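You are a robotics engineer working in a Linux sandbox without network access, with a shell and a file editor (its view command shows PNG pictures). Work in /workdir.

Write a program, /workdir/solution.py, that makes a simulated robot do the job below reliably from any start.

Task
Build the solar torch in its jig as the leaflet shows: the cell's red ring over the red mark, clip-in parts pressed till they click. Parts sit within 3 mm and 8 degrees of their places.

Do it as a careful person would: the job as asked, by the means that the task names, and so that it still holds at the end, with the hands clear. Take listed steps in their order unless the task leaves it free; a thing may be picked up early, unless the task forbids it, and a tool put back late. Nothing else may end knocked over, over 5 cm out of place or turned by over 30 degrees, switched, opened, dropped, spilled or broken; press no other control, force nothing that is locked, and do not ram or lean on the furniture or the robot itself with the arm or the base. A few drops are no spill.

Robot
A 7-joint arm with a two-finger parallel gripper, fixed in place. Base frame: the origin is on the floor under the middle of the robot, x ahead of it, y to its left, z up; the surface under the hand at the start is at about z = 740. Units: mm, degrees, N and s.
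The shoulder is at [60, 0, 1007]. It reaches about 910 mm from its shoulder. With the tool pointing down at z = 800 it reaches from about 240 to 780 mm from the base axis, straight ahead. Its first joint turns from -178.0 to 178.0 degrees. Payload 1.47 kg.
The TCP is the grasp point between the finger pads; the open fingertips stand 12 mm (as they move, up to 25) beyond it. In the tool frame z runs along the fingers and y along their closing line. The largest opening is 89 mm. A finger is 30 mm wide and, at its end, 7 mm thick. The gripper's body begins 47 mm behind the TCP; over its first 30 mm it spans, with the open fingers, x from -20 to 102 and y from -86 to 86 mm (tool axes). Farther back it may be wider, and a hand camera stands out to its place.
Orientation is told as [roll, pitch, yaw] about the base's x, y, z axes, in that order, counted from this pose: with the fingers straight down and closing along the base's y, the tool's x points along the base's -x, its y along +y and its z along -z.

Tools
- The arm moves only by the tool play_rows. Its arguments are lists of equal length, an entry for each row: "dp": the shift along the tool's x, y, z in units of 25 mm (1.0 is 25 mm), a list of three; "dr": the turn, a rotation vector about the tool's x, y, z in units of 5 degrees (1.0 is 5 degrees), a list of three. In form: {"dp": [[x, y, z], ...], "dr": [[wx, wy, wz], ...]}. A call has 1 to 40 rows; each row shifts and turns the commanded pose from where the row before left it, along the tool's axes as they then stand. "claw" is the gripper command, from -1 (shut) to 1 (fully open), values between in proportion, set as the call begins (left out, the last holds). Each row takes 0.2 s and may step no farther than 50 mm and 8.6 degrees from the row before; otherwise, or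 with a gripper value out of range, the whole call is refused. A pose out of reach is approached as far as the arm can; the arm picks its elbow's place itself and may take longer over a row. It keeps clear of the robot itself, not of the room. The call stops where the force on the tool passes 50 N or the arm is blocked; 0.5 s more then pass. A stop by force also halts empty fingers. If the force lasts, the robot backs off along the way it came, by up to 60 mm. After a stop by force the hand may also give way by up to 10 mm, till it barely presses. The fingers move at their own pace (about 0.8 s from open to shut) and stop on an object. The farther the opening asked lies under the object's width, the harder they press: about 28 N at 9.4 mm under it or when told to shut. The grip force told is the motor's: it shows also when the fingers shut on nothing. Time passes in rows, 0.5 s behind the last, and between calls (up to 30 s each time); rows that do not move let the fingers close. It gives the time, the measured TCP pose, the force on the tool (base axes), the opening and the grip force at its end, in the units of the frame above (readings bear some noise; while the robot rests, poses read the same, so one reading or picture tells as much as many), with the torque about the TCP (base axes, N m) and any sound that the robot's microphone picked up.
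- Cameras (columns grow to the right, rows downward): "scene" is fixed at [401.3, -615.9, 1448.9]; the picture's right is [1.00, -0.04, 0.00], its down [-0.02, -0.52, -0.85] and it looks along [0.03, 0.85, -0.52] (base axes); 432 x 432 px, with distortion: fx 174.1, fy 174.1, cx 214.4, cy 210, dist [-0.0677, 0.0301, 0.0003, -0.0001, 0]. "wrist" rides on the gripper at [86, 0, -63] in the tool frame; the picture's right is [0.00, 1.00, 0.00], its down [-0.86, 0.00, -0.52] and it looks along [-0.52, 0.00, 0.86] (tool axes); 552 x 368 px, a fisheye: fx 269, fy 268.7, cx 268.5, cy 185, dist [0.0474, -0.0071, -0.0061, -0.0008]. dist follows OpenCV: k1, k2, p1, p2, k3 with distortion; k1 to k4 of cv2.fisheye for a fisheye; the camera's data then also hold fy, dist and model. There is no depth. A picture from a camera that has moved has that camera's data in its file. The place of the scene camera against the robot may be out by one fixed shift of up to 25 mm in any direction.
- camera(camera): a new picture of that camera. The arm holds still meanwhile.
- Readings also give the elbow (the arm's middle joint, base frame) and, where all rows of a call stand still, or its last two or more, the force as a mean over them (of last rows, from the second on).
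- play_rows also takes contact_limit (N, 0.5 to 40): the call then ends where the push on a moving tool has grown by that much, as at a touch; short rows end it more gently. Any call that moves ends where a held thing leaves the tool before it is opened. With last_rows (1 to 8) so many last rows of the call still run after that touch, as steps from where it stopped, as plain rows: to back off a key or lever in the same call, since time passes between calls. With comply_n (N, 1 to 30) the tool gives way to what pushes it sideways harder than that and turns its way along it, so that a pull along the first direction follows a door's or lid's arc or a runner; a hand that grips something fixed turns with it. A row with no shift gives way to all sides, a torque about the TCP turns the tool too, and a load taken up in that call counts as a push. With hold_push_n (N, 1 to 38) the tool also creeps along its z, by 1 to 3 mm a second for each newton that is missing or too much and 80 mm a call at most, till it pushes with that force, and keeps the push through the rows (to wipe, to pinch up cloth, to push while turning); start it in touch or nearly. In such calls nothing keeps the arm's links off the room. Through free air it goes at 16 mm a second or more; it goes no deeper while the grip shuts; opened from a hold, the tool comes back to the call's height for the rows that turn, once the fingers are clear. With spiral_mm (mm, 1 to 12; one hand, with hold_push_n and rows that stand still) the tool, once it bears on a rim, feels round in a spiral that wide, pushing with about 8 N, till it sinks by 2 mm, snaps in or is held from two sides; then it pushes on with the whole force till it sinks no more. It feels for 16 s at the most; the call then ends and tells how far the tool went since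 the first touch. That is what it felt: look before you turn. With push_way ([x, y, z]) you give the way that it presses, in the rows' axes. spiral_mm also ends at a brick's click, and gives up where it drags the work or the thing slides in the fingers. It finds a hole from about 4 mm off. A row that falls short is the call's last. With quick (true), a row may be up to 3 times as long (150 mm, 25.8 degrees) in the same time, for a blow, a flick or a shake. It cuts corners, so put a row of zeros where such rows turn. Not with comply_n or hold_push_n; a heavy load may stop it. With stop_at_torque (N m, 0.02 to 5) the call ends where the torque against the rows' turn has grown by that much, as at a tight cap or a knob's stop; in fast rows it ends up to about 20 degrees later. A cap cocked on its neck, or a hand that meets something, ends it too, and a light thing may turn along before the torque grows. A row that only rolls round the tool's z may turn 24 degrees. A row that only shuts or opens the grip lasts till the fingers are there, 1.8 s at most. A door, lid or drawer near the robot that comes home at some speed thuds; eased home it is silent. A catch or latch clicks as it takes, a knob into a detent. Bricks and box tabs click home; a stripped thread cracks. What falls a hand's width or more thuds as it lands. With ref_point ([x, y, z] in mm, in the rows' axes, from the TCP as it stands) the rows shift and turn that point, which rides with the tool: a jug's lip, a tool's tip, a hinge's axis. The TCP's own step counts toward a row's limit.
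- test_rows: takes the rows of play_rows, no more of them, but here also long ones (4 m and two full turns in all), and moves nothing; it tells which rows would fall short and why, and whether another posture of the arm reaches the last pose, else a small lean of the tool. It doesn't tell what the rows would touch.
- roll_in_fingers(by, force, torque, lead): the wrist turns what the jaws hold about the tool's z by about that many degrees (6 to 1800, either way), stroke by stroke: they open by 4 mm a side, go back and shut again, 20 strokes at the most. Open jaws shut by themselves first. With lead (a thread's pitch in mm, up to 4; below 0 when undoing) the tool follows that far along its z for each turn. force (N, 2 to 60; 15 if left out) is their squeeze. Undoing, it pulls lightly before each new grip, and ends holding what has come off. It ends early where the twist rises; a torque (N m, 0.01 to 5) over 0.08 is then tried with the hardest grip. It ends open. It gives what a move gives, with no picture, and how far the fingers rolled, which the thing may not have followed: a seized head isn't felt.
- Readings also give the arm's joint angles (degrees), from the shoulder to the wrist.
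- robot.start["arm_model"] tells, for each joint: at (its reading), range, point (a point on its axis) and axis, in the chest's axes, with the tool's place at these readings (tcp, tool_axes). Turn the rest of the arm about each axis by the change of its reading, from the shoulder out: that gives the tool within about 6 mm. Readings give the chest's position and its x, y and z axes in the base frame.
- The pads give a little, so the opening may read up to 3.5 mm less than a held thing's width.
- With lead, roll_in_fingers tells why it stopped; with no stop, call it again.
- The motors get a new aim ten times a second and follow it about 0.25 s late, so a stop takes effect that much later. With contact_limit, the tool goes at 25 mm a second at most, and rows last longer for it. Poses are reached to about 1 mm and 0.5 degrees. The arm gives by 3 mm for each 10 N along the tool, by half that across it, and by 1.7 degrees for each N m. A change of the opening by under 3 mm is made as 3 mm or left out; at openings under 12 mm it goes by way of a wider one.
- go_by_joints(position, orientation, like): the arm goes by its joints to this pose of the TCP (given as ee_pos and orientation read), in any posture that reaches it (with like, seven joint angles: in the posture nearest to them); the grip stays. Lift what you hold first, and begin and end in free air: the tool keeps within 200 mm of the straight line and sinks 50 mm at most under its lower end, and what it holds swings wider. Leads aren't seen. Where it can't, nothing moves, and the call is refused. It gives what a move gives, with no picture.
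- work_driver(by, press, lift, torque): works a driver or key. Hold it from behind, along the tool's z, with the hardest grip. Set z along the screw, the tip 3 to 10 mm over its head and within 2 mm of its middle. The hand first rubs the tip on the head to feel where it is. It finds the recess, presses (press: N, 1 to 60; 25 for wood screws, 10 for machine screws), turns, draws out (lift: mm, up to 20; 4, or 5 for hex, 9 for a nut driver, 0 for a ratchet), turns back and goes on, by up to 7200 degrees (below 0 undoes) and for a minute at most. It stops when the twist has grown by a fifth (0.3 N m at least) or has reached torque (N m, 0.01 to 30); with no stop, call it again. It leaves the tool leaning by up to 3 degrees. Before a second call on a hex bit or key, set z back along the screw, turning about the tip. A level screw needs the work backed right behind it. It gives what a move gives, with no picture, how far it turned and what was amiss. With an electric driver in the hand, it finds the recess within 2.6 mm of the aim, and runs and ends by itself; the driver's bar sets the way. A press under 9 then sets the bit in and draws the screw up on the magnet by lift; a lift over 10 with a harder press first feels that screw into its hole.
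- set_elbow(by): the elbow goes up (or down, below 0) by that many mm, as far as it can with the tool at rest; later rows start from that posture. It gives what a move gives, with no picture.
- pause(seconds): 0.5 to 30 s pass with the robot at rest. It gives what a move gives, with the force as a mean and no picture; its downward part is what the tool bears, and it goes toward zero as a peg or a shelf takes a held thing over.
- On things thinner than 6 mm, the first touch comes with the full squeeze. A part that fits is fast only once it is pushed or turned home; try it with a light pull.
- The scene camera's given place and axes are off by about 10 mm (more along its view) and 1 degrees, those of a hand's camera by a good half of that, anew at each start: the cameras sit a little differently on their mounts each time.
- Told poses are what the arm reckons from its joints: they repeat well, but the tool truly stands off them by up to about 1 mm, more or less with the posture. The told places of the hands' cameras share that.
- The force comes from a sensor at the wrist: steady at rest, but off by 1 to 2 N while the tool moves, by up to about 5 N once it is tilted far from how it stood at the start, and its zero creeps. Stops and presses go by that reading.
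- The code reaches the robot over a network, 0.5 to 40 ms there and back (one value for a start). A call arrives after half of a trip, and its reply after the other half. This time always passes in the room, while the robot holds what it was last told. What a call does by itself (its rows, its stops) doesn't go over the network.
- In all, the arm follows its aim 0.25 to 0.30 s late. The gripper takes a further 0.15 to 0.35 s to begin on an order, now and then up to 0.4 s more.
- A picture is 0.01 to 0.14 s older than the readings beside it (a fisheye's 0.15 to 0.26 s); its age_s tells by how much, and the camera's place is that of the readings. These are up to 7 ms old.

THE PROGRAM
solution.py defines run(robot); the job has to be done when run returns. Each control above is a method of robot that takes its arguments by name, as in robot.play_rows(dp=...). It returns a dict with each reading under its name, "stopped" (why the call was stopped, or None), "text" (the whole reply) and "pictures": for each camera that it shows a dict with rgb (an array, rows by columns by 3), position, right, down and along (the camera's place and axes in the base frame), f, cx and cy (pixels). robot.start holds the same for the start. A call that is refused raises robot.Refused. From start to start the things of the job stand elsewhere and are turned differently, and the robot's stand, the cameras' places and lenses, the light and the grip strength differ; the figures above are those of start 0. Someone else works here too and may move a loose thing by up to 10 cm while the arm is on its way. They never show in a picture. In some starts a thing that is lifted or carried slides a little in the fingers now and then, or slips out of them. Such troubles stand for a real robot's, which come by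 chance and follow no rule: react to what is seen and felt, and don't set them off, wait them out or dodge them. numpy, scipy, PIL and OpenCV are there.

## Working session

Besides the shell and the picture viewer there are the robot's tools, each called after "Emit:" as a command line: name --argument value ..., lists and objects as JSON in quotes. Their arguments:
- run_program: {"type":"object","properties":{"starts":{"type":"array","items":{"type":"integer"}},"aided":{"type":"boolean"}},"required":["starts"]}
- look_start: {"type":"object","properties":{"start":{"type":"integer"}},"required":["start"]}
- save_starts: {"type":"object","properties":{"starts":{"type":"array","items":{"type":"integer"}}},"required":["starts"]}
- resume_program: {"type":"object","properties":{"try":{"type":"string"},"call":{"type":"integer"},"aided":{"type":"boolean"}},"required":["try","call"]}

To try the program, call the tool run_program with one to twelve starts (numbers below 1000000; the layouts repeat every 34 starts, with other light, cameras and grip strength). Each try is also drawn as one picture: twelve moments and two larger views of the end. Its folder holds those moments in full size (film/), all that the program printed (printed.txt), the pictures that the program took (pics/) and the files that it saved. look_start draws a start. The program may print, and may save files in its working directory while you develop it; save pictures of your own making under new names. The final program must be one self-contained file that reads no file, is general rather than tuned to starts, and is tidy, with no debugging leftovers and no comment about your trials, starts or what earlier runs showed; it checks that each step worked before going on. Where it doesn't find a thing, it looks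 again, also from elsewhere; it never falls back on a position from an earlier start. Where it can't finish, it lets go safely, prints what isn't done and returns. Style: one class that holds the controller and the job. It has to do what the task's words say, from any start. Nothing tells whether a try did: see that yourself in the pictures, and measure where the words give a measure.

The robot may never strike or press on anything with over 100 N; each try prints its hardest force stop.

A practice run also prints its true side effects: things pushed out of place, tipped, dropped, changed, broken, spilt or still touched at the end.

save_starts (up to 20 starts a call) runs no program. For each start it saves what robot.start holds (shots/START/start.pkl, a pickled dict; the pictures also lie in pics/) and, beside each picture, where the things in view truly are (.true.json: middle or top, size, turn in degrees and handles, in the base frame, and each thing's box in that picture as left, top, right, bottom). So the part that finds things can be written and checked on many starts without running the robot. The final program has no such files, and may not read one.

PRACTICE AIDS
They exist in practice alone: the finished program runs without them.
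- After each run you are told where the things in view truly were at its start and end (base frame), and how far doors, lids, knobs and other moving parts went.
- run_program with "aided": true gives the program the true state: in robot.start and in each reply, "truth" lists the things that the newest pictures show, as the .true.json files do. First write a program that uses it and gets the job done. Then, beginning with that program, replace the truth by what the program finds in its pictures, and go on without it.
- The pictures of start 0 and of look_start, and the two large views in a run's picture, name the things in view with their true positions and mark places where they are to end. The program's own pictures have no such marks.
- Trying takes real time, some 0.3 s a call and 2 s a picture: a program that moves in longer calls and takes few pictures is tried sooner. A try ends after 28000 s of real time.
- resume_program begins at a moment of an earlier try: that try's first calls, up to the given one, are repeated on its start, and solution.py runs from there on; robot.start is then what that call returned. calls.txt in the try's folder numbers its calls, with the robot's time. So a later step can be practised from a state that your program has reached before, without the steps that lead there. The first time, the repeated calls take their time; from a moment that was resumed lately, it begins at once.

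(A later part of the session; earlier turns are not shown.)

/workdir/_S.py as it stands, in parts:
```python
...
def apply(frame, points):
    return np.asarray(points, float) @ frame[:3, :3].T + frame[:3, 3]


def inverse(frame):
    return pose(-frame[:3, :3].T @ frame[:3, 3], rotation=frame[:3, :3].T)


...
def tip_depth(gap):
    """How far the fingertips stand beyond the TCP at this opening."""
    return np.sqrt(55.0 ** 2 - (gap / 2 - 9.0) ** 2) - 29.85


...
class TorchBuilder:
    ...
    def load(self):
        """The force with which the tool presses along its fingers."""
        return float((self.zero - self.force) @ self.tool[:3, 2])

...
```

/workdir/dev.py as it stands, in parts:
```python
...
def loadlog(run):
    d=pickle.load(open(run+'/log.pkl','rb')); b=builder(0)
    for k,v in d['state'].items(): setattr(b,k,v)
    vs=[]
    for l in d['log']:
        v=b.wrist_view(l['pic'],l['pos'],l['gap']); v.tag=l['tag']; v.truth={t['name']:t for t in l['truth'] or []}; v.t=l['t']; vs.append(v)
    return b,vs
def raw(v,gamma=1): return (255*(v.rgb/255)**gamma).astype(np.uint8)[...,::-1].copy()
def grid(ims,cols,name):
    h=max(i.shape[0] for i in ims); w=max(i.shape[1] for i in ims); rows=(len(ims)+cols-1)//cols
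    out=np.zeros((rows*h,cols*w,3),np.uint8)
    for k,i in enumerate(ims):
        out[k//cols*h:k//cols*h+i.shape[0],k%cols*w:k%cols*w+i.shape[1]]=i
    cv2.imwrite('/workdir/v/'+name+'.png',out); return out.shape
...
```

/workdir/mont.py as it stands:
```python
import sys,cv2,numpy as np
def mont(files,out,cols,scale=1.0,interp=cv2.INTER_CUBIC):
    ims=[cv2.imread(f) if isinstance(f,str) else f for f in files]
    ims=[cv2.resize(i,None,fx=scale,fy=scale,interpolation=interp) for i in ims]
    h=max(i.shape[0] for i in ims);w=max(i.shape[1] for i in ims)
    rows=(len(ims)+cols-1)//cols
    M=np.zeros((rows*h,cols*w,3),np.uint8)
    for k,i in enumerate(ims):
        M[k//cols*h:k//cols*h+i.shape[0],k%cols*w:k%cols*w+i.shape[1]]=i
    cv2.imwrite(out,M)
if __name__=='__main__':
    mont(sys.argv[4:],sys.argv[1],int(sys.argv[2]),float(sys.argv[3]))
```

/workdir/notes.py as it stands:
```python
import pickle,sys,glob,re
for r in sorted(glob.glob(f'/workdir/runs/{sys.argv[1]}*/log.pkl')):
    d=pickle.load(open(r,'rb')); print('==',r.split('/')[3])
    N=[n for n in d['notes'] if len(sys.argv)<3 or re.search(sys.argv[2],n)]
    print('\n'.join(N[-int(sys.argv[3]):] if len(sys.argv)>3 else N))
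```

Emit:
run_program --starts '[0,1,2,9,10,11,12,13,14,15]' --aided true

```text
start 0: the program ran to its end; ended at 65 s after 30 calls; force stops 0; side effects: none; picture: runs/029_start0/film.png
truly, at the start (base frame, mm): green torch shell middle [569.0, 182.0, 751.0], turned 8.0 degrees; switch board middle [768.0, -30.0, 769.0], turned -96.0 degrees; reflector cup middle [694.0, -26.0, 762.0], turned -161.0 degrees; torch lens middle [749.0, -137.0, 766.0], turned -96.0 degrees; torch cell middle [732.0, 45.0, 758.0], turned 84.0 degrees; yellow torch shell middle [571.0, -198.0, 753.0], turned -38.0 degrees; narrow solar panel middle [778.0, 40.0, 764.0], turned -96.0 degrees; mirror disc middle [572.0, 286.0, 748.0], turned -90.0 degrees
truly, at the end (base frame, mm): green torch shell middle [569.0, 182.0, 751.0], turned 8.0 degrees; switch board middle [768.0, -30.0, 769.0], turned -96.0 degrees; reflector cup middle [694.0, -26.0, 762.0], turned -161.0 degrees; torch lens middle [749.0, -137.0, 766.0], turned -96.0 degrees; torch cell middle [732.0, 45.0, 758.0], turned 84.0 degrees; yellow torch shell middle [571.0, -198.0, 753.0], turned -38.0 degrees; narrow solar panel middle [778.0, 40.0, 764.0], turned -96.0 degrees; push button middle [613.0, 20.0, 753.0], turned 174.0 degrees; torch parts holder middle [748.0, -33.0, 759.0], turned -96.0 degrees; torch leaflet middle [927.0, -52.0, 873.0], turned -88.0 degrees; mirror disc middle [572.0, 286.0, 748.0], turned -90.0 degrees; blue terminal block middle [602.0, -329.0, 755.0], turned -90.0 degrees; relay middle [657.0, -329.0, 761.0], turned -90.0 degrees; capacitor middle [712.0, -329.0, 765.0], turned -90.0 degrees; lantern globe middle [572.0, 368.0, 777.0], turned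 -90.0 degrees; yellow fuse middle [602.0, -379.0, 755.0], turned -90.0 degrees
Stopped: the push button is in the way and the fingers have no room at it. Not fitted: green shell, cell, switch board, reflector, lens, yellow shell, solar panel, push button.

start 1: the program ran to its end; ended at 693 s after 401 calls; force stops 0; side effects: none; picture: runs/029_start1/film.png
truly, at the start (base frame, mm): green torch shell middle [313.0, -536.0, 751.0], turned -92.0 degrees; switch board middle [133.0, -667.0, 769.0], turned 180.0 degrees; reflector cup middle [-24.0, -701.0, 753.0], turned 42.0 degrees; torch lens middle [24.0, -659.0, 766.0], turned 180.0 degrees; torch cell middle [203.0, -623.0, 758.0], turned 0.0 degrees; yellow torch shell middle [-81.0, -548.0, 753.0], turned -96.0 degrees; narrow solar panel middle [203.0, -669.0, 764.0], turned 180.0 degrees; push button middle [-17.0, -585.0, 745.0], turned -43.0 degrees; blue terminal block middle [-179.0, -502.0, 755.0], turned 180.0 degrees; relay middle [-180.0, -557.0, 761.0], turned 180.0 degrees; yellow fuse middle [-229.0, -502.0, 755.0], turned 180.0 degrees; capacitor middle [-180.0, -612.0, 765.0], turned -180.0 degrees; grey terminal block middle [-229.0, -557.0, 755.0], turned 180.0 degrees; component holder middle [-230.0, -557.0, 746.0], turned -180.0 degrees; green terminal block middle [-280.0, -502.0, 755.0], turned 0.0 degrees; capacitor middle [-230.0, -612.0, 765.0], turned 0.0 degrees
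truly, at the end (base frame, mm): yellow torch shell middle [127.0, -507.0, 793.0], turned -180.0 degrees; narrow solar panel middle [164.0, -507.0, 799.0], turned -180.0 degrees; push button middle [112.0, -507.0, 802.0], turned -132.0 degrees; torch parts holder middle [127.0, -647.0, 759.0], turned -180.0 degrees; torch leaflet middle [242.0, -823.0, 873.0], turned 179.0 degrees; blue terminal block middle [-179.0, -502.0, 755.0], turned 180.0 degrees; relay middle [-180.0, -557.0, 761.0], turned 180.0 degrees; mirror disc middle [436.0, -472.0, 748.0], turned -180.0 degrees; capacitor middle [-180.0, -612.0, 765.0], turned -180.0 degrees; light bar middle [454.0, -567.0, 769.0], turned -180.0 degrees; thumb bolt middle [451.0, -673.0, 814.0], turned -180.0 degrees; grey terminal block middle [-229.0, -557.0, 755.0], turned 180.0 degrees; light bar middle [496.0, -567.0, 769.0], turned -180.0 degrees; component holder middle [-230.0, -557.0, 746.0], turned -180.0 degrees; capacitor middle [-230.0, -612.0, 765.0], turned 0.0 degrees; lantern globe middle [518.0, -472.0, 777.0], turned 180.0 degrees
The torch is built.

start 2: the program ran to its end; ended at 717 s after 380 calls; force stops 0; side effects: none; picture: runs/029_start2/film.png
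truly, at the start (base frame, mm): green torch shell middle [264.0, -471.0, 751.0], turned -86.0 degrees; switch board middle [83.0, -681.0, 769.0], turned 178.0 degrees; reflector cup middle [105.0, -503.0, 761.0], turned -94.0 degrees; torch lens middle [-26.0, -668.0, 766.0], turned 178.0 degrees; torch cell middle [155.0, -640.0, 758.0], turned -2.0 degrees; yellow torch shell middle [-123.0, -462.0, 753.0], turned -98.0 degrees; narrow solar panel middle [153.0, -686.0, 764.0], turned 178.0 degrees; push button middle [135.0, -585.0, 745.0], turned -160.0 degrees; blue terminal block middle [-229.0, -502.0, 755.0], turned 180.0 degrees; relay middle [-230.0, -557.0, 761.0], turned 180.0 degrees; yellow fuse middle [-279.0, -502.0, 755.0], turned 180.0 degrees; capacitor middle [-230.0, -612.0, 765.0], turned -180.0 degrees; grey terminal block middle [-279.0, -557.0, 755.0], turned 180.0 degrees; green terminal block middle [-330.0, -502.0, 755.0], turned 0.0 degrees; component holder middle [-280.0, -557.0, 746.0], turned -180.0 degrees; capacitor middle [-280.0, -612.0, 765.0], turned 0.0 degrees
truly, at the end (base frame, mm): yellow torch shell middle [78.0, -508.0, 793.0], turned 180.0 degrees; narrow solar panel middle [115.0, -508.0, 799.0], turned -179.0 degrees; push button middle [63.0, -508.0, 802.0], turned 109.0 degrees; torch parts holder middle [79.0, -661.0, 759.0], turned 177.0 degrees; torch leaflet middle [51.0, -839.0, 873.0], turned 177.0 degrees; relay middle [-230.0, -557.0, 761.0], turned 180.0 degrees; mirror disc middle [386.0, -472.0, 748.0], turned -180.0 degrees; capacitor middle [-230.0, -612.0, 765.0], turned -180.0 degrees; light bar middle [404.0, -567.0, 769.0], turned -180.0 degrees; thumb bolt middle [401.0, -673.0, 814.0],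 turned -180.0 degrees; light bar middle [446.0, -567.0, 769.0], turned -180.0 degrees; component holder middle [-280.0, -557.0, 746.0], turned -180.0 degrees; capacitor middle [-280.0, -612.0, 765.0], turned 0.0 degrees; lantern globe middle [468.0, -472.0, 777.0], turned 180.0 degrees; thumb bolt middle [453.0, -673.0, 814.0], turned -180.0 degrees; light bar holder middle [467.0, -567.0, 749.0], turned -180.0 degrees
The torch is built.

start 9: the program ran to its end; ended at 701 s after 366 calls; force stops 0; side effects: none; picture: runs/029_start9/film.png
truly, at the start (base frame, mm): green torch shell middle [628.0, 264.0, 751.0], turned 5.0 degrees; switch board middle [689.0, 81.0, 769.0], turned -84.0 degrees; reflector cup middle [604.0, 28.0, 760.0], turned -180.0 degrees; torch lens middle [692.0, -28.0, 766.0], turned -84.0 degrees; torch cell middle [638.0, 146.0, 758.0], turned 96.0 degrees; yellow torch shell middle [544.0, -119.0, 753.0], turned -17.0 degrees; narrow solar panel middle [684.0, 151.0, 764.0], turned -84.0 degrees; push button middle [678.0, 325.0, 745.0], turned -50.0 degrees; mirror disc middle [522.0, 386.0, 748.0], turned -90.0 degrees; lantern globe middle [522.0, 468.0, 777.0], turned -90.0 degrees; light bar middle [617.0, 405.0, 769.0], turned -90.0 degrees; light bar middle [617.0, 447.0, 769.0], turned -90.0 degrees; thumb bolt middle [723.0, 402.0, 814.0], turned -90.0 degrees; light bar middle [617.0, 489.0, 769.0], turned -90.0 degrees; thumb bolt middle [723.0, 454.0, 814.0], turned -90.0 degrees; light bar holder middle [617.0, 468.0, 749.0], turned -90.0 degrees
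truly, at the end (base frame, mm): green torch shell middle [557.0, 77.0, 768.0], turned -90.0 degrees; yellow torch shell middle [557.0, 77.0, 793.0], turned -89.0 degrees; narrow solar panel middle [557.0, 114.0, 799.0], turned -89.0 degrees; push button middle [557.0, 63.0, 802.0], turned -169.0 degrees; torch parts holder middle [670.0, 74.0, 759.0], turned -84.0 degrees; torch leaflet middle [866.0, 69.0, 873.0], turned -93.0 degrees; blue terminal block middle [552.0, -229.0, 755.0], turned -90.0 degrees; relay middle [607.0, -229.0, 761.0], turned -90.0 degrees; mirror disc middle [522.0, 386.0, 748.0], turned -90.0 degrees; capacitor middle [662.0, -229.0, 765.0], turned -90.0 degrees; light bar middle [617.0, 405.0, 769.0], turned -90.0 degrees; thumb bolt middle [723.0, 402.0, 814.0], turned -90.0 degrees; light bar middle [617.0, 447.0, 769.0], turned -90.0 degrees; component holder middle [607.0, -279.0, 746.0], turned -90.0 degrees; capacitor middle [662.0, -279.0, 765.0], turned 90.0 degrees; lantern globe middle [522.0, 468.0, 777.0], turned -90.0 degrees
The torch is built.

start 10: the program ran to its end; ended at 689 s after 372 calls; force stops 0; side effects: none; picture: runs/029_start10/film.png
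truly, at the start (base frame, mm): green torch shell middle [491.0, 51.0, 751.0], turned 4.0 degrees; switch board middle [700.0, -120.0, 769.0], turned -91.0 degrees; reflector cup middle [599.0, -239.0, 753.0], turned -140.0 degrees; torch lens middle [690.0, -229.0, 766.0], turned -91.0 degrees; torch cell middle [657.0, -49.0, 758.0], turned 89.0 degrees; yellow torch shell middle [433.0, -330.0, 753.0], turned 179.0 degrees; narrow solar panel middle [704.0, -50.0, 764.0], turned -91.0 degrees; push button middle [485.0, -173.0, 745.0], turned -22.0 degrees; blue terminal block middle [552.0, -429.0, 755.0], turned -90.0 degrees; relay middle [607.0, -429.0, 761.0], turned -90.0 degrees; yellow fuse middle [552.0, -479.0, 755.0], turned -90.0 degrees; capacitor middle [662.0, -429.0, 765.0], turned -90.0 degrees; grey terminal block middle [607.0, -479.0, 755.0], turned -90.0 degrees; torch parts holder middle [680.0, -125.0, 759.0], turned -91.0 degrees; green terminal block middle [552.0, -529.0, 755.0], turned 90.0 degrees; component holder middle [607.0, -479.0, 746.0], turned -90.0 degrees
truly, at the end (base frame, mm): yellow torch shell middle [558.0, -122.0, 793.0], turned -90.0 degrees; narrow solar panel middle [558.0, -85.0, 799.0], turned -90.0 degrees; push button middle [558.0, -137.0, 802.0], turned -98.0 degrees; torch parts holder middle [680.0, -125.0, 759.0], turned -91.0 degrees; torch leaflet middle [857.0, -178.0, 873.0], turned -92.0 degrees; mirror disc middle [522.0, 186.0, 748.0], turned -90.0 degrees; light bar middle [617.0, 205.0, 769.0], turned -90.0 degrees; thumb bolt middle [723.0, 202.0, 814.0], turned -90.0 degrees; light bar middle [617.0, 247.0, 769.0], turned -90.0 degrees; component holder middle [607.0, -479.0, 746.0],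 turned -90.0 degrees; lantern globe middle [522.0, 268.0, 777.0], turned -90.0 degrees; thumb bolt middle [723.0, 254.0, 814.0], turned -90.0 degrees; light bar holder middle [617.0, 268.0, 749.0], turned -90.0 degrees; light bar middle [617.0, 289.0, 769.0], turned -90.0 degrees
The torch is built.

start 11: the program ran to its end; ended at 722 s after 387 calls; force stops 0; side effects: none; picture: runs/029_start11/film.png
truly, at the start (base frame, mm): green torch shell middle [280.0, -481.0, 751.0], turned -77.0 degrees; switch board middle [59.0, -682.0, 769.0], turned -176.0 degrees; reflector cup middle [50.0, -579.0, 753.0], turned 119.0 degrees; torch lens middle [-50.0, -681.0, 766.0], turned -176.0 degrees; torch cell middle [126.0, -632.0, 758.0], turned 4.0 degrees; yellow torch shell middle [-136.0, -639.0, 753.0], turned 105.0 degrees; narrow solar panel middle [129.0, -678.0, 764.0], turned -176.0 degrees; blue terminal block middle [-229.0, -502.0, 755.0], turned 180.0 degrees; yellow fuse middle [-279.0, -502.0, 755.0], turned 180.0 degrees; green terminal block middle [-330.0, -502.0, 755.0], turned 0.0 degrees; relay middle [-230.0, -557.0, 761.0], turned 180.0 degrees; grey terminal block middle [-279.0, -557.0, 755.0], turned 180.0 degrees; relay middle [-330.0, -557.0, 761.0], turned 0.0 degrees; component holder middle [-280.0, -557.0, 746.0], turned -180.0 degrees; capacitor middle [-230.0, -612.0, 765.0], turned -180.0 degrees; capacitor middle [-280.0, -612.0, 765.0], turned 0.0 degrees
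truly, at the end (base frame, mm): green torch shell middle [78.0, -508.0, 768.0], turned -180.0 degrees; yellow torch shell middle [78.0, -508.0, 793.0], turned -180.0 degrees; narrow solar panel middle [115.0, -507.0, 799.0], turned -179.0 degrees; push button middle [63.0, -508.0, 802.0], turned -141.0 degrees; torch parts holder middle [53.0, -662.0, 759.0], turned -176.0 degrees; torch leaflet middle [115.0, -847.0, 873.0], turned -180.0 degrees; relay middle [-230.0, -557.0, 761.0], turned 180.0 degrees; mirror disc middle [386.0, -472.0, 748.0], turned -180.0 degrees; capacitor middle [-230.0, -612.0, 765.0], turned -180.0 degrees; light bar middle [404.0, -567.0, 769.0], turned -180.0 degrees; thumb bolt middle [401.0, -673.0, 814.0], turned -180.0 degrees; light bar middle [446.0, -567.0, 769.0], turned -180.0 degrees; component holder middle [-280.0, -557.0, 746.0], turned -180.0 degrees; capacitor middle [-280.0, -612.0, 765.0], turned 0.0 degrees; lantern globe middle [468.0, -472.0, 777.0], turned 180.0 degrees; thumb bolt middle [453.0, -673.0, 814.0], turned -180.0 degrees
The torch is built.

start 12: the program ran to its end; ended at 736 s after 396 calls; force stops 0; side effects: none; picture: runs/029_start12/film.png
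truly, at the start (base frame, mm): green torch shell middle [233.0, -502.0, 751.0], turned -113.0 degrees; switch board middle [33.0, -667.0, 769.0], turned 180.0 degrees; reflector cup middle [10.0, -584.0, 753.0], turned 99.0 degrees; torch lens middle [-76.0, -659.0, 766.0], turned 180.0 degrees; torch cell middle [103.0, -623.0, 758.0], turned 0.0 degrees; yellow torch shell middle [-156.0, -477.0, 753.0], turned 119.0 degrees; narrow solar panel middle [103.0, -669.0, 764.0], turned 180.0 degrees; mirror disc middle [336.0, -472.0, 748.0], turned -180.0 degrees; lantern globe middle [418.0, -472.0, 777.0], turned 180.0 degrees; light bar middle [354.0, -567.0, 769.0], turned -180.0 degrees; light bar middle [396.0, -567.0, 769.0], turned -180.0 degrees; thumb bolt middle [351.0, -673.0, 814.0], turned -180.0 degrees; lamp core middle [493.0, -472.0, 759.0], turned -172.0 degrees; light bar middle [438.0, -567.0, 769.0], turned -180.0 degrees; light bar holder middle [417.0, -567.0, 749.0], turned -180.0 degrees; thumb bolt middle [403.0, -673.0, 814.0], turned -180.0 degrees
truly, at the end (base frame, mm): green torch shell middle [27.0, -508.0, 768.0], turned -180.0 degrees; yellow torch shell middle [27.0, -508.0, 793.0], turned -180.0 degrees; narrow solar panel middle [64.0, -508.0, 799.0], turned -180.0 degrees; push button middle [13.0, -508.0, 802.0], turned 124.0 degrees; torch parts holder middle [27.0, -647.0, 759.0], turned -180.0 degrees; torch leaflet middle [-75.0, -830.0, 873.0], turned -175.0 degrees; relay middle [-280.0, -557.0, 761.0], turned 180.0 degrees; mirror disc middle [336.0, -472.0, 748.0], turned -180.0 degrees; capacitor middle [-280.0, -612.0, 765.0], turned -180.0 degrees; light bar middle [354.0, -567.0, 769.0], turned -180.0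 degrees; thumb bolt middle [351.0, -673.0, 814.0], turned -180.0 degrees; light bar middle [396.0, -567.0, 769.0], turned -180.0 degrees; component holder middle [-330.0, -557.0, 746.0], turned -180.0 degrees; capacitor middle [-330.0, -612.0, 765.0], turned 0.0 degrees; lantern globe middle [418.0, -472.0, 777.0], turned 180.0 degrees; thumb bolt middle [403.0, -673.0, 814.0], turned -180.0 degrees
Trying again: the yellow shell is no longer where it was.
Trying again: the arm was stopped: stopped in row 8: the held thing left the tool; the commanded pose is now the measured one.
The torch is built.

start 13: the program ran to its end; ended at 65 s after 30 calls; force stops 0; side effects: none; picture: runs/029_start13/film.png
truly, at the start (base frame, mm): green torch shell middle [318.0, -591.0, 751.0], turned -87.0 degrees; switch board middle [128.0, -667.0, 769.0], turned 176.0 degrees; reflector cup middle [371.0, -542.0, 753.0], turned -7.0 degrees; torch lens middle [19.0, -651.0, 766.0], turned 176.0 degrees; torch cell middle [201.0, -628.0, 758.0], turned -4.0 degrees; yellow torch shell middle [-56.0, -475.0, 753.0], turned 70.0 degrees; narrow solar panel middle [197.0, -674.0, 764.0], turned 176.0 degrees; lantern globe middle [518.0, -472.0, 777.0], turned 180.0 degrees; mirror disc middle [436.0, -472.0, 748.0], turned -180.0 degrees; lamp core middle [593.0, -472.0, 759.0], turned -172.0 degrees
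truly, at the end (base frame, mm): green torch shell middle [318.0, -591.0, 751.0], turned -87.0 degrees; switch board middle [128.0, -667.0, 769.0], turned 176.0 degrees; reflector cup middle [371.0, -542.0, 753.0], turned -7.0 degrees; torch lens middle [19.0, -651.0, 766.0], turned 176.0 degrees; torch cell middle [201.0, -628.0, 758.0], turned -4.0 degrees; yellow torch shell middle [-56.0, -475.0, 753.0], turned 70.0 degrees; narrow solar panel middle [197.0, -674.0, 764.0], turned 176.0 degrees; push button middle [35.0, -560.0, 745.0], turned -18.0 degrees; torch parts holder middle [124.0, -647.0, 759.0], turned 176.0 degrees; relay middle [-180.0, -557.0, 761.0], turned 180.0 degrees; capacitor middle [-180.0, -612.0, 765.0], turned -180.0 degrees; blue terminal block middle [-179.0, -502.0, 755.0], turned 180.0 degrees; capacitor middle [-230.0, -612.0, 765.0], turned 0.0 degrees; grey terminal block middle [-229.0, -557.0, 755.0], turned 180.0 degrees; yellow fuse middle [-229.0, -502.0, 755.0], turned 180.0 degrees; component holder middle [-230.0, -557.0, 746.0], turned -180.0 degrees
Stopped: the push button is in the way and the fingers have no room at it. Not fitted: green shell, cell, switch board, reflector, lens, yellow shell, solar panel, push button.

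start 14: the program ran to its end; ended at 749 s after 382 calls; force stops 0; side effects: none; picture: runs/029_start14/film.png
truly, at the start (base frame, mm): green torch shell middle [332.0, -490.0, 751.0], turned -73.0 degrees; switch board middle [115.0, -674.0, 769.0], turned 174.0 degrees; reflector cup middle [79.0, -518.0, 761.0], turned -5.0 degrees; torch lens middle [7.0, -655.0, 766.0], turned 174.0 degrees; torch cell middle [189.0, -637.0, 758.0], turned -6.0 degrees; yellow torch shell middle [-87.0, -593.0, 753.0], turned 90.0 degrees; narrow solar panel middle [184.0, -683.0, 764.0], turned 174.0 degrees; push button middle [34.0, -622.0, 759.0], turned -153.0 degrees; mirror disc middle [436.0, -472.0, 748.0], turned -180.0 degrees; lantern globe middle [518.0, -472.0, 777.0], turned 180.0 degrees; light bar middle [454.0, -567.0, 769.0], turned -180.0 degrees; thumb bolt middle [451.0, -673.0, 814.0], turned -180.0 degrees; light bar middle [496.0, -567.0, 769.0], turned -180.0 degrees; thumb bolt middle [503.0, -673.0, 814.0], turned -180.0 degrees; light bar middle [538.0, -567.0, 769.0], turned -180.0 degrees; light bar holder middle [517.0, -567.0, 749.0], turned -180.0 degrees
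truly, at the end (base frame, mm): green torch shell middle [127.0, -508.0, 768.0], turned -180.0 degrees; yellow torch shell middle [127.0, -508.0, 793.0], turned -180.0 degrees; narrow solar panel middle [164.0, -508.0, 799.0], turned -179.0 degrees; push button middle [112.0, -508.0, 802.0], turned 118.0 degrees; torch parts holder middle [112.0, -653.0, 759.0], turned 174.0 degrees; torch leaflet middle [105.0, -837.0, 873.0], turned -177.0 degrees; blue terminal block middle [-179.0, -502.0, 755.0], turned 180.0 degrees; relay middle [-180.0, -557.0, 761.0], turned 180.0 degrees; mirror disc middle [436.0, -472.0, 748.0], turned -180.0 degrees; capacitor middle [-180.0, -612.0, 765.0], turned -180.0 degrees; light bar middle [454.0, -567.0, 769.0], turned -180.0 degrees; thumb bolt middle [451.0, -673.0, 814.0], turned -180.0 degrees; grey terminal block middle [-229.0, -557.0, 755.0], turned 180.0 degrees; component holder middle [-230.0, -557.0, 746.0], turned -180.0 degrees; light bar middle [496.0, -567.0, 769.0], turned -180.0 degrees; capacitor middle [-230.0, -612.0, 765.0], turned 0.0 degrees
Trying again: the yellow shell is no longer where it was.
The torch is built.

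start 15: the program ran to its end; ended at 311 s after 161 calls; force stops 0; side effects: none; picture: runs/029_start15/film.png
truly, at the start (base frame, mm): green torch shell middle [148.0, -450.0, 751.0], turned -54.0 degrees; switch board middle [27.0, -694.0, 769.0], turned -179.0 degrees; reflector cup middle [45.0, -596.0, 753.0], turned -104.0 degrees; torch lens middle [-82.0, -687.0, 766.0], turned -179.0 degrees; torch cell middle [96.0, -648.0, 758.0], turned 1.0 degrees; yellow torch shell middle [-171.0, -626.0, 753.0], turned -112.0 degrees; narrow solar panel middle [97.0, -695.0, 764.0], turned -179.0 degrees; push button middle [152.0, -584.0, 745.0], turned 75.0 degrees; mirror disc middle [336.0, -472.0, 748.0], turned -180.0 degrees; lantern globe middle [418.0, -472.0, 777.0], turned 180.0 degrees; light bar middle [354.0, -567.0, 769.0], turned -180.0 degrees; light bar middle [396.0, -567.0, 769.0], turned -180.0 degrees; lamp core middle [493.0, -472.0, 759.0], turned -172.0 degrees; thumb bolt middle [351.0, -673.0, 814.0], turned -180.0 degrees
truly, at the end (base frame, mm): green torch shell middle [28.0, -507.0, 768.0], turned 180.0 degrees; switch board middle [13.0, -508.0, 786.0], turned 180.0 degrees; reflector cup middle [-30.0, -507.0, 782.0], turned 180.0 degrees; torch lens middle [-82.0, -687.0, 766.0], turned -179.0 degrees; torch cell middle [68.0, -508.0, 774.0], turned -180.0 degrees; yellow torch shell middle [-171.0, -626.0, 753.0], turned -112.0 degrees; narrow solar panel middle [97.0, -695.0, 764.0], turned -179.0 degrees; push button middle [152.0, -584.0, 745.0], turned 75.0 degrees; torch parts holder middle [21.0, -674.0, 759.0], turned -179.0 degrees; blue terminal block middle [-279.0, -502.0, 755.0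], turned 180.0 degrees; relay middle [-280.0, -557.0, 761.0], turned 180.0 degrees; capacitor middle [-280.0, -612.0, 765.0], turned -180.0 degrees; torch leaflet middle [-4.0, -834.0, 873.0], turned -180.0 degrees; yellow fuse middle [-329.0, -502.0, 755.0], turned 180.0 degrees; grey terminal block middle [-329.0, -557.0, 755.0], turned 180.0 degrees; component holder middle [-330.0, -557.0, 746.0], turned -180.0 degrees
Stopped: the reflector is not home. Not fitted: reflector, lens, yellow shell, solar panel, push button.
```

```bash
cd /workdir; python3 notes.py 029_start0; python3 notes.py 029_start13; python3 notes.py 029_start15 'refl|lowered|held|last' 9; python3 notes.py 029_start12 '!!|yellow|last look' | tail -16;  python3 notes.py 029_start9 'refl|lowered'; python3 notes.py 029 'top refl|top lens' | tr '\n' ' '
```

```text
== 029_start0
29 looked push button 0.92 (-0.1 -0.2 0.0 y0.0 p-0.0 r0.0)
29 away push button -0.6 (True, 13, 25, (-89.9658149860253, array([ 0., -0.,  0.])))
29 !! Trouble the push button is in the way and the fingers have no room at it
== 029_start13
29 looked push button 0.73 (0.6 -0.3 0.2 y-0.0 p-0.0 r0.0)
29 away push button -2.0 (True, 13, 25, (90.17644076630395, array([ 0., -0.,  0.])))
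29 !! Trouble the push button is in the way and the fingers have no room at it
== 029_start15
114 held (0.3 0.0 -0.1 y0.0 p0.1 r-0.0) 0.24 slide (-0.7 0.0 0.2 y-0.0 p-0.4 r-0.0) 0.21
118 lowered 0 0 (0.2 0.6 -0.2 y-0.1 p-0.0 r0.0) None
130 looked reflector 0.81 (-0.2 0.1 -0.6 y0.2 p0.4 r0.2)
131 grip reflector 7.3 (True, 45.6, 57.6, (76.21819336921905, array([-31.32,   7.68,   0.  ])))
135 last look (-0.3 0.1 -0.1 y-0.2 p0.1 r-0.1) 0.84
145 held (-0.7 -0.3 0.6 y0.0 p-0.9 r-0.0) 0.52 slide (0.0 -0.1 0.2 y0.0 p-0.1 r0.0) 0.62
150 lowered 0 0 (-0.4 -0.5 5.9 y0.0 p-0.1 r0.2) None
157 top reflector 4.6 4.6 1
158 !! Trouble the reflector is not home
172 last look (-0.0 -0.1 -0.4 y-0.1 p-0.7 r-0.0) 0.69
203 last look (0.1 0.2 0.0 y0.0 p-0.0 r0.0) 0.5
235 looked yellow shell 0.76 (0.2 0.5 0.0 y0.2 p-0.0 r0.0)
235 grip yellow shell 3.0 (True, 39.6, 51.6, (-61.040974665596956, array([ 0., -0.,  0.])))
239 last look (2.5 1.6 0.0 y0.2 p-0.0 r0.0) 0.12
239 !! Miss the yellow shell is no longer where it was
243 looked yellow shell 0.27 (7.5 2.6 0.0 y-0.1 p-0.0 r0.0)
251 looked yellow shell 0.76 (0.7 0.8 0.0 y0.2 p-0.0 r0.0)
251 grip yellow shell 3.0 (True, 39.6, 51.6, (-60.982644777955436, array([ 0., -0.,  0.])))
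255 last look (-0.2 0.4 0.0 y0.2 p-0.0 r0.0) 0.61
288 top yellow shell 0.6 -0.2 2
292 seated yellow shell (0.0 0.1 -0.4 y-0.2 p-1.1 r0.2) 0.72
298 last look (0.5 -0.0 0.0 y-0.1 p-0.0 r0.0) 0.86
342 last look (0.0 -0.1 0.0 y0.0 p-0.0 r0.0) 1.0
351 !! Miss the arm was stopped: stopped in row 8: the held thing left the tool; the commanded pose is now the measured one
364 last look (0.2 -0.5 0.0 y-0.0 p-0.0 r0.0) 1.0
== 029_start9
31 looked reflector 0.79 (-0.3 0.8 0.5 y-0.2 p0.7 r0.6)
40 away reflector 1.4 (False, 16.0, 28.0, (-139.43469855047002, array([ 30.59, -15.73,   0.  ])))
86 lowered 0 0 (-0.1 0.9 -0.4 y0.1 p-0.2 r0.1) None
115 lowered 0 0 (0.1 1.0 11.7 y-0.4 p0.1 r0.3) None
156 lowered 0 0 (-0.1 0.8 0.1 y-0.0 p-0.0 r0.2) None
168 looked reflector 0.88 (-12.5 -2.3 -3.7 y-6.9 p-32.6 r-0.0)
169 grip reflector 8.9 (True, 45.6, 57.6, (-96.088512662951, array([-32.44,   3.46,   0.  ])))
188 lowered 0 0 (0.6 0.4 6.4 y-0.1 p0.0 r-0.0) None
193 lowered 1 0 (1.6 0.4 4.1 y0.3 p0.0 r-0.0) None
201 top reflector -0.7 -0.7 1
205 seated reflector (0.3 -0.1 -0.1 y0.1 p-0.3 r0.0) 0.8
226 lowered 0 0 (0.1 0.4 4.4 y-0.0 p-0.1 r0.1) None
267 lowered 0 0 (-0.1 0.4 2.1 y-0.1 p0.1 r0.1) None
309 lowered 0 0 (-0.2 0.3 2.4 y-0.0 p0.1 r-0.2) None
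350 lowered 0 0 (0.1 -0.2 0.5 y-0.0 p-0.0 r-0.3) None
== 029_start0  == 029_start1 242 top reflector -0.6 -0.6 1 273 top lens -0.9 -0.9 1 278 top lens -0.7 -0.7 1 == 029_start10 202 top reflector 0.1 0.1 1 242 top lens -0.5 -0.5 1 246 top lens -0.4 -0.4 1 == 029_start11 221 top reflector -0.4 -0.4 1 255 top lens -1.0 -1.0 1 259 top lens -0.5 -0.5 1 == 029_start12 193 top reflector -0.1 -0.1 1 223 top lens -1.0 -1.0 1 229 top lens -0.7 -0.7 1 == 029_start13  == 029_start14 203 top reflector -0.2 -0.2 1 235 top lens -0.9 -0.9 1 239 top lens -0.4 -0.4 1 == 029_start15 157 top reflector 4.6 4.6 1 == 029_start2 213 top reflector -0.4 -0.4 1 249 top lens -1.1 -1.1 1 253 top lens -0.6 -0.6 1 == 029_start9 201 top reflector -0.7 -0.7 1 235 top lens -1.4 -1.4 1 241 top lens -0.8 -0.8 1 
```

```bash
cd /workdir; python3 - <<'E'
from dev import *
ims=[]
for run in ('029_start0','029_start13'):
    b,vs=loadlog('runs/'+run)
    print({k:apply(inverse(b.jig),f[:3,3]).round() for k,f in b.where.items()}, [apply(inverse(b.jig),f[:3,3]).round() for f in b.leads['push button']])
    ims+=[raw(vs[-2],.8),raw(vs[-1],.8)]
b,vs=loadlog('runs/029_start15'); ims+=[raw(vs[-2],.8),raw(vs[-1],.8)]
grid(ims,2,'a')
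E
```

```text
{'jig': array([0., 0., 0.]), 'holder': array([ 10., 141.,   0.]), 'cell': array([-67., 125.,  18.]), 'switch board': array([  7., 161.,  22.]), 'lens': array([115., 144.,  26.]), 'solar panel': array([-62., 171.,  22.]), 'leaflet': array([ 33., 224.,   0.]), 'yellow shell': array([174., -35.,   0.]), 'green shell': array([-205.,  -40.,   22.]), 'push button': array([-42.,   6.,   7.]), 'reflector': array([ 8., 76., 23.])} [array([-42.,   6.,   7.])]
{'jig': array([0., 0., 0.]), 'holder': array([  4., 140.,   0.]), 'cell': array([-73., 122.,  18.]), 'switch board': array([  0., 160.,  22.]), 'lens': array([108., 146.,  26.]), 'solar panel': array([-70., 167.,  22.]), 'leaflet': array([-81., 230.,   0.]), 'yellow shell': array([183., -32.,   0.]), 'green shell': array([-191.,   82.,   22.]), 'push button': array([93., 53., -0.]), 'reflector': array([-254.,   37.,   19.])} [array([92., 53., -0.])]
```

View /workdir/v/a.png

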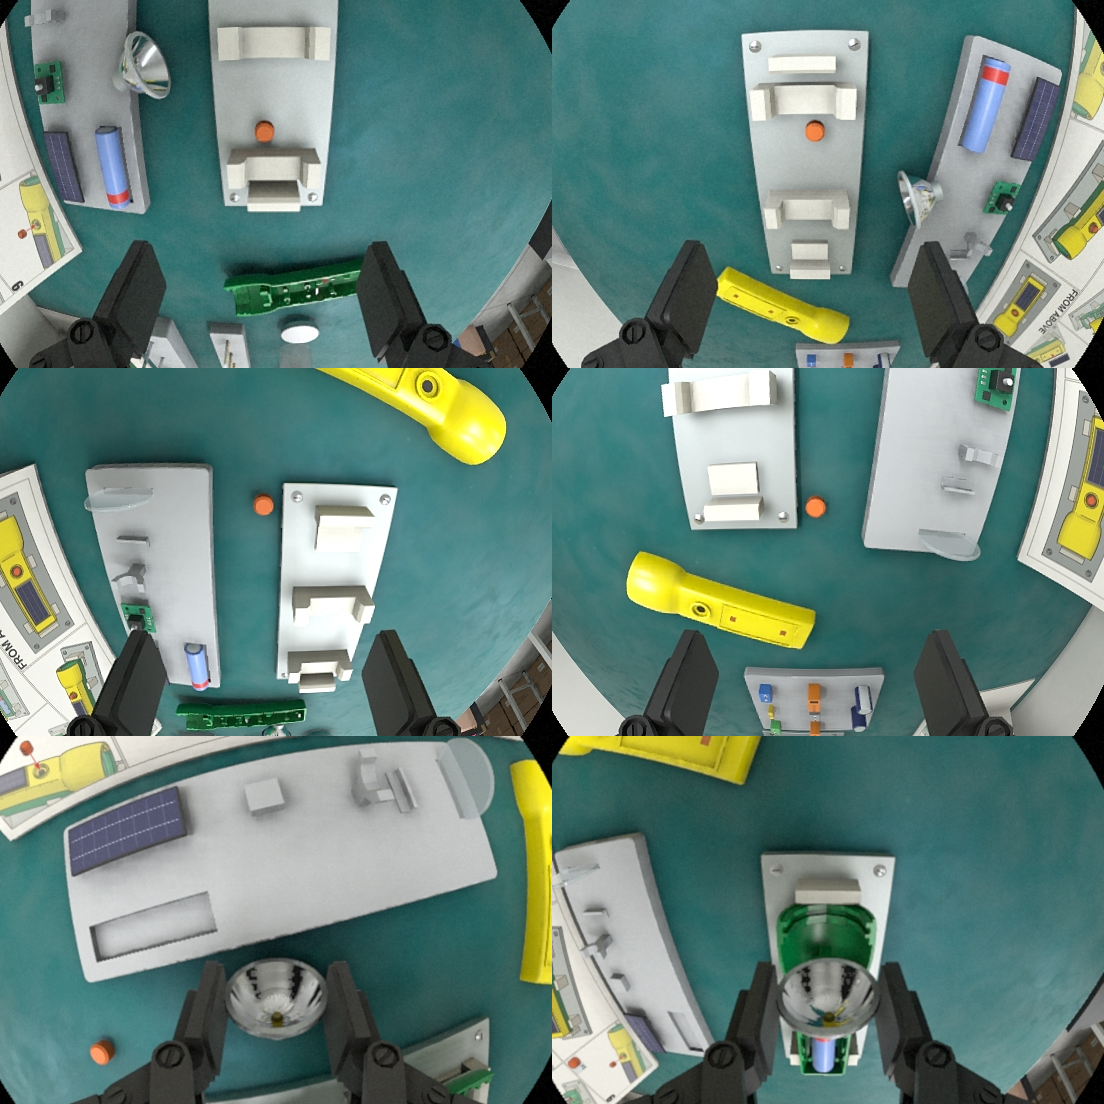

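```bash
cd /workdir; cat > st.py <<'E'
import pickle,glob,re,sys,collections
from dev import *
S=collections.defaultdict(list)
for pre in sys.argv[2:]:
  for r in sorted(glob.glob(f'runs/{pre}*/log.pkl')):
    d=pickle.load(open(r,'rb')); T={t[0]:t[3] for t in d['trace']}; name=None; tz=d['state']['table']+40; o=''
    for n in d['notes']:
        w=n.split()
        if w[1]=='grip': name=' '.join(w[2:4]) if w[3][0].isalpha() else w[2]; S[name].append('\n'+r.split('/')[1][:3]+'_'+r.split('start')[1].split('/')[0].ljust(2))
        if w[1]=='held': S[name].append(f' h[{w[2][1:]} {w[4]} {w[6]} {w[8]}|{w[10][1:]} {w[12]} {w[14]} {w[16]}]')
        if w[1]=='lowered':
            t=T[int(w[0])]; S[name].append(f" ({w[4][1:]},{w[5]},{w[6]} t{t['ee_pos'][2]-tip_depth(t['finger_gap'])-tz:.1f})")
        if w[1]=='top': S[name].append(' T'+w[-3])
        if w[1]=='!!': S[name].append(' !!')
for k in sys.argv[1].split(','): print(k,''.join(S[k]))
E
python3 st.py "reflector,lens,green shell" 028 029
```

```text
reflector 
028_3  h[-0.6 -0.2 p0.2 0.82|0.0 0.1 p0.1 0.88] (0.2,0.6,4.0 t0.4) T0.0
028_4  h[-0.1 0.1 p0.7 0.67|-0.2 -0.1 p-0.4 0.78] (0.1,0.0,2.9 t0.4) T-0.4
028_5  h[-0.2 0.0 p-0.6 0.89|1.0 0.2 p-1.4 0.84] (0.6,0.3,7.4 t3.8) (1.2,-0.5,5.8 t2.2) T-1.1
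028_6  h[-0.3 -0.0 p0.2 0.8|-0.1 -0.1 p0.1 0.86] (0.2,0.5,3.7 t-0.1) T-0.5
028_7  h[0.1 0.2 p-2.4 0.65|0.5 -0.3 p1.4 0.68] (-0.4,-0.4,8.0 t4.9) (1.7,0.5,3.7 t0.6) T-0.5
028_8  h[0.4 -0.9 p-2.8 0.69|0.1 0.7 p1.6 0.59] (0.8,0.1,5.0 t0.5) T-0.4
029_1 
029_1  h[-0.1 0.6 p-2.2 0.62|0.5 -0.3 p1.2 0.72] (-0.0,0.3,6.1 t2.5) (1.3,-0.4,4.0 t0.4) T-0.6
029_10 h[0.9 -0.6 p-3.1 0.56|0.6 0.2 p-1.2 0.57] (-0.2,-0.1,7.5 t3.1) (1.2,0.4,4.7 t0.3) T0.1
029_11 h[-0.3 -0.0 p0.4 0.76|0.0 0.0 p0.0 0.91] (0.0,-0.4,4.5 t0.2) T-0.4
029_12 h[0.1 -0.6 p-3.4 0.62|0.5 -0.2 p3.3 0.8] (0.5,0.8,4.5 t1.0) T-0.1
029_14 h[-0.1 -0.3 p0.2 0.82|0.2 0.3 p0.2 0.8] (0.1,0.3,3.3 t0.3) T-0.2
029_15 h[-0.7 0.6 p-0.9 0.52|0.0 0.2 p-0.1 0.62] (-0.4,-0.5,5.9 t2.3) T4.6 !!
029_2  h[-0.3 0.1 p-0.4 0.86|0.4 0.4 p0.4 0.79] (-0.4,0.5,7.9 t4.1) (1.0,0.3,4.0 t0.2) T-0.4
029_9  h[-0.4 0.5 p-2.4 0.65|0.3 -0.2 p1.5 0.63] (0.6,0.4,6.4 t2.5) (1.6,0.4,4.1 t0.2) T-0.7
lens 
028_3  h[1.9 -0.1 p-1.9 0.66|0.3 -0.4 p0.3 0.85] (0.3,0.1,3.9 t0.2) T-1.0 T-0.4
028_4  h[0.6 -0.0 p0.2 0.56|1.2 -0.5 p-1.5 0.8] (-0.1,0.3,6.9 t2.9) (1.1,-0.1,4.0 t-0.0) T-0.7 T-0.6
028_5  h[0.8 -0.4 p-0.4 0.54|1.7 0.0 p-0.9 0.92] (-0.1,0.1,7.0 t3.4) (0.6,0.1,3.2 t-0.3) T-1.1 T-1.3
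028_6  h[1.6 0.1 p-1.2 0.62|0.6 -0.4 p-0.4 0.9] (0.3,-0.3,2.6 t-0.1) T-1.1 T-0.4
028_7  h[1.8 0.0 p-1.7 0.65|0.3 -0.4 p0.3 0.8] (0.0,0.6,3.3 t0.3) T-0.5 T-0.5
028_8  h[0.9 0.0 p-0.0 0.56|1.2 -0.5 p-1.5 0.83] (0.2,0.4,2.9 t-0.2) T-1.0 T-0.5
029_1  h[0.5 -0.1 p-0.7 0.53|1.0 -0.5 p-1.1 0.81] (0.1,0.6,3.1 t-0.0) T-0.9 T-0.7
029_10 h[0.4 -0.2 p-0.3 0.57|1.3 -0.7 p-1.3 0.86] (-0.7,1.0,7.1 t3.8) (0.9,0.3,3.4 t0.1) T-0.5 T-0.4
029_11 h[0.4 0.0 p-0.6 0.55|0.6 -0.4 p-0.5 0.74] (0.3,0.2,2.4 t-0.0) T-1.0 T-0.5
029_12 h[0.2 -0.2 p-0.6 0.55|1.0 -0.4 p-1.4 0.85] (-0.1,0.2,3.6 t-0.1) T-1.0 T-0.7
029_14 h[1.9 0.0 p-1.8 0.6|0.3 -0.4 p0.0 0.92] (-0.1,0.4,2.6 t0.3) T-0.9 T-0.4
029_2  h[1.6 0.3 p-1.9 0.67|0.1 -0.2 p0.5 0.88] (0.5,-0.4,4.2 t0.1) T-1.1 T-0.6
029_9  h[1.3 -0.5 p-1.5 0.58|0.4 -0.3 p0.1 0.78] (0.1,0.4,4.4 t-0.0) T-1.4 T-0.8
green shell 
028_3  h[0.4 0.9 p-0.4 0.84|0.1 -0.1 p0.1 0.78] (-0.5,0.5,0.3 t-13.8)
028_4  h[0.5 1.4 p-0.6 0.83|-0.3 -0.3 p0.2 0.67] (-0.4,0.7,5.2 t-8.9) (0.2,0.5,9.9 t-4.2) (-1.1,-0.1,-0.7 t-14.9)
028_5  h[0.9 0.8 p-0.4 0.84|-0.1 -0.2 p0.0 0.86] (0.4,-0.2,11.4 t-3.3) (0.7,0.2,11.5 t-3.2) (-1.2,-0.2,0.7 t-14.0)
028_6  h[0.4 1.3 p-0.4 0.82|0.0 -0.1 p0.1 0.82] (-0.1,0.5,-0.2 t-14.9)
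028_7  h[0.7 1.2 p-0.4 0.91|-0.1 -0.1 p0.0 0.89] (-0.4,0.4,-0.1 t-15.0)
028_8  !!
028_8  h[1.0 1.3 p-0.3 0.83|-1.0 -0.0 p1.2 0.68] (-0.3,0.4,10.3 t-5.1) (0.0,0.3,10.7 t-4.6) (-1.3,0.2,0.1 t-15.2)
029_1  h[0.8 1.0 p-0.3 0.9|0.1 -0.0 p0.0 0.83] (-0.6,-0.4,0.2 t-15.9)
029_10 h[0.4 1.2 p-0.7 0.82|-0.2 -0.1 p0.1 0.8] (-0.5,0.2,-0.2 t-15.2)
029_11 h[0.7 1.0 p-0.6 0.89|-0.1 -0.2 p0.1 0.89] (-0.9,0.7,0.1 t-14.2)
029_12 h[0.4 1.0 p-0.4 0.89|-0.3 -0.6 p0.3 0.81] (-0.7,0.2,-0.3 t-14.3)
029_14 h[1.0 1.0 p-0.7 0.91|0.0 -0.1 p0.1 0.86] (-0.7,0.4,4.1 t-10.3) (0.6,-0.4,11.0 t-3.6) (-1.7,0.7,-0.2 t-14.7)
029_15 h[0.6 0.9 p-0.7 0.79|-0.1 -0.1 p0.2 0.75] (-0.3,0.5,0.0 t-15.2)
029_2  h[0.8 1.4 p-0.5 0.84|0.3 -0.0 p0.1 0.8] (-0.0,0.1,6.7 t-8.0) (0.3,0.2,10.0 t-4.8) (-0.8,0.6,0.1 t-14.7)
029_9  h[0.9 1.5 p-0.3 0.88|0.0 -0.0 p0.0 0.85] (-0.1,0.9,-0.4 t-14.6)
```

```bash
cd /workdir; cat > t8.py <<'E'
from dev import *
ims=[]
for run in ('029_start1','029_start10'):
    b,vs=loadlog('runs/'+run)
    H=[v for v in vs if v.tag.startswith('see_held')]
    H=[v for v in H if 9<v.gap<14 or 22<v.gap<27 or 15<v.gap<19]
    ims+=[cv2.resize(raw(v,.6)[170:330,190:350],(200,200),interpolation=cv2.INTER_CUBIC) for v in H][:8]
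    print([v.gap for v in H])
grid(ims,8,'a')
E
python3 t8.py
```

```text
[18.1, 18.1, 12.0, 12.0, 26.0, 26.0, 13.2, 13.2]
[18.0, 18.0, 12.0, 12.0, 25.9, 25.9, 12.8, 12.8]
```

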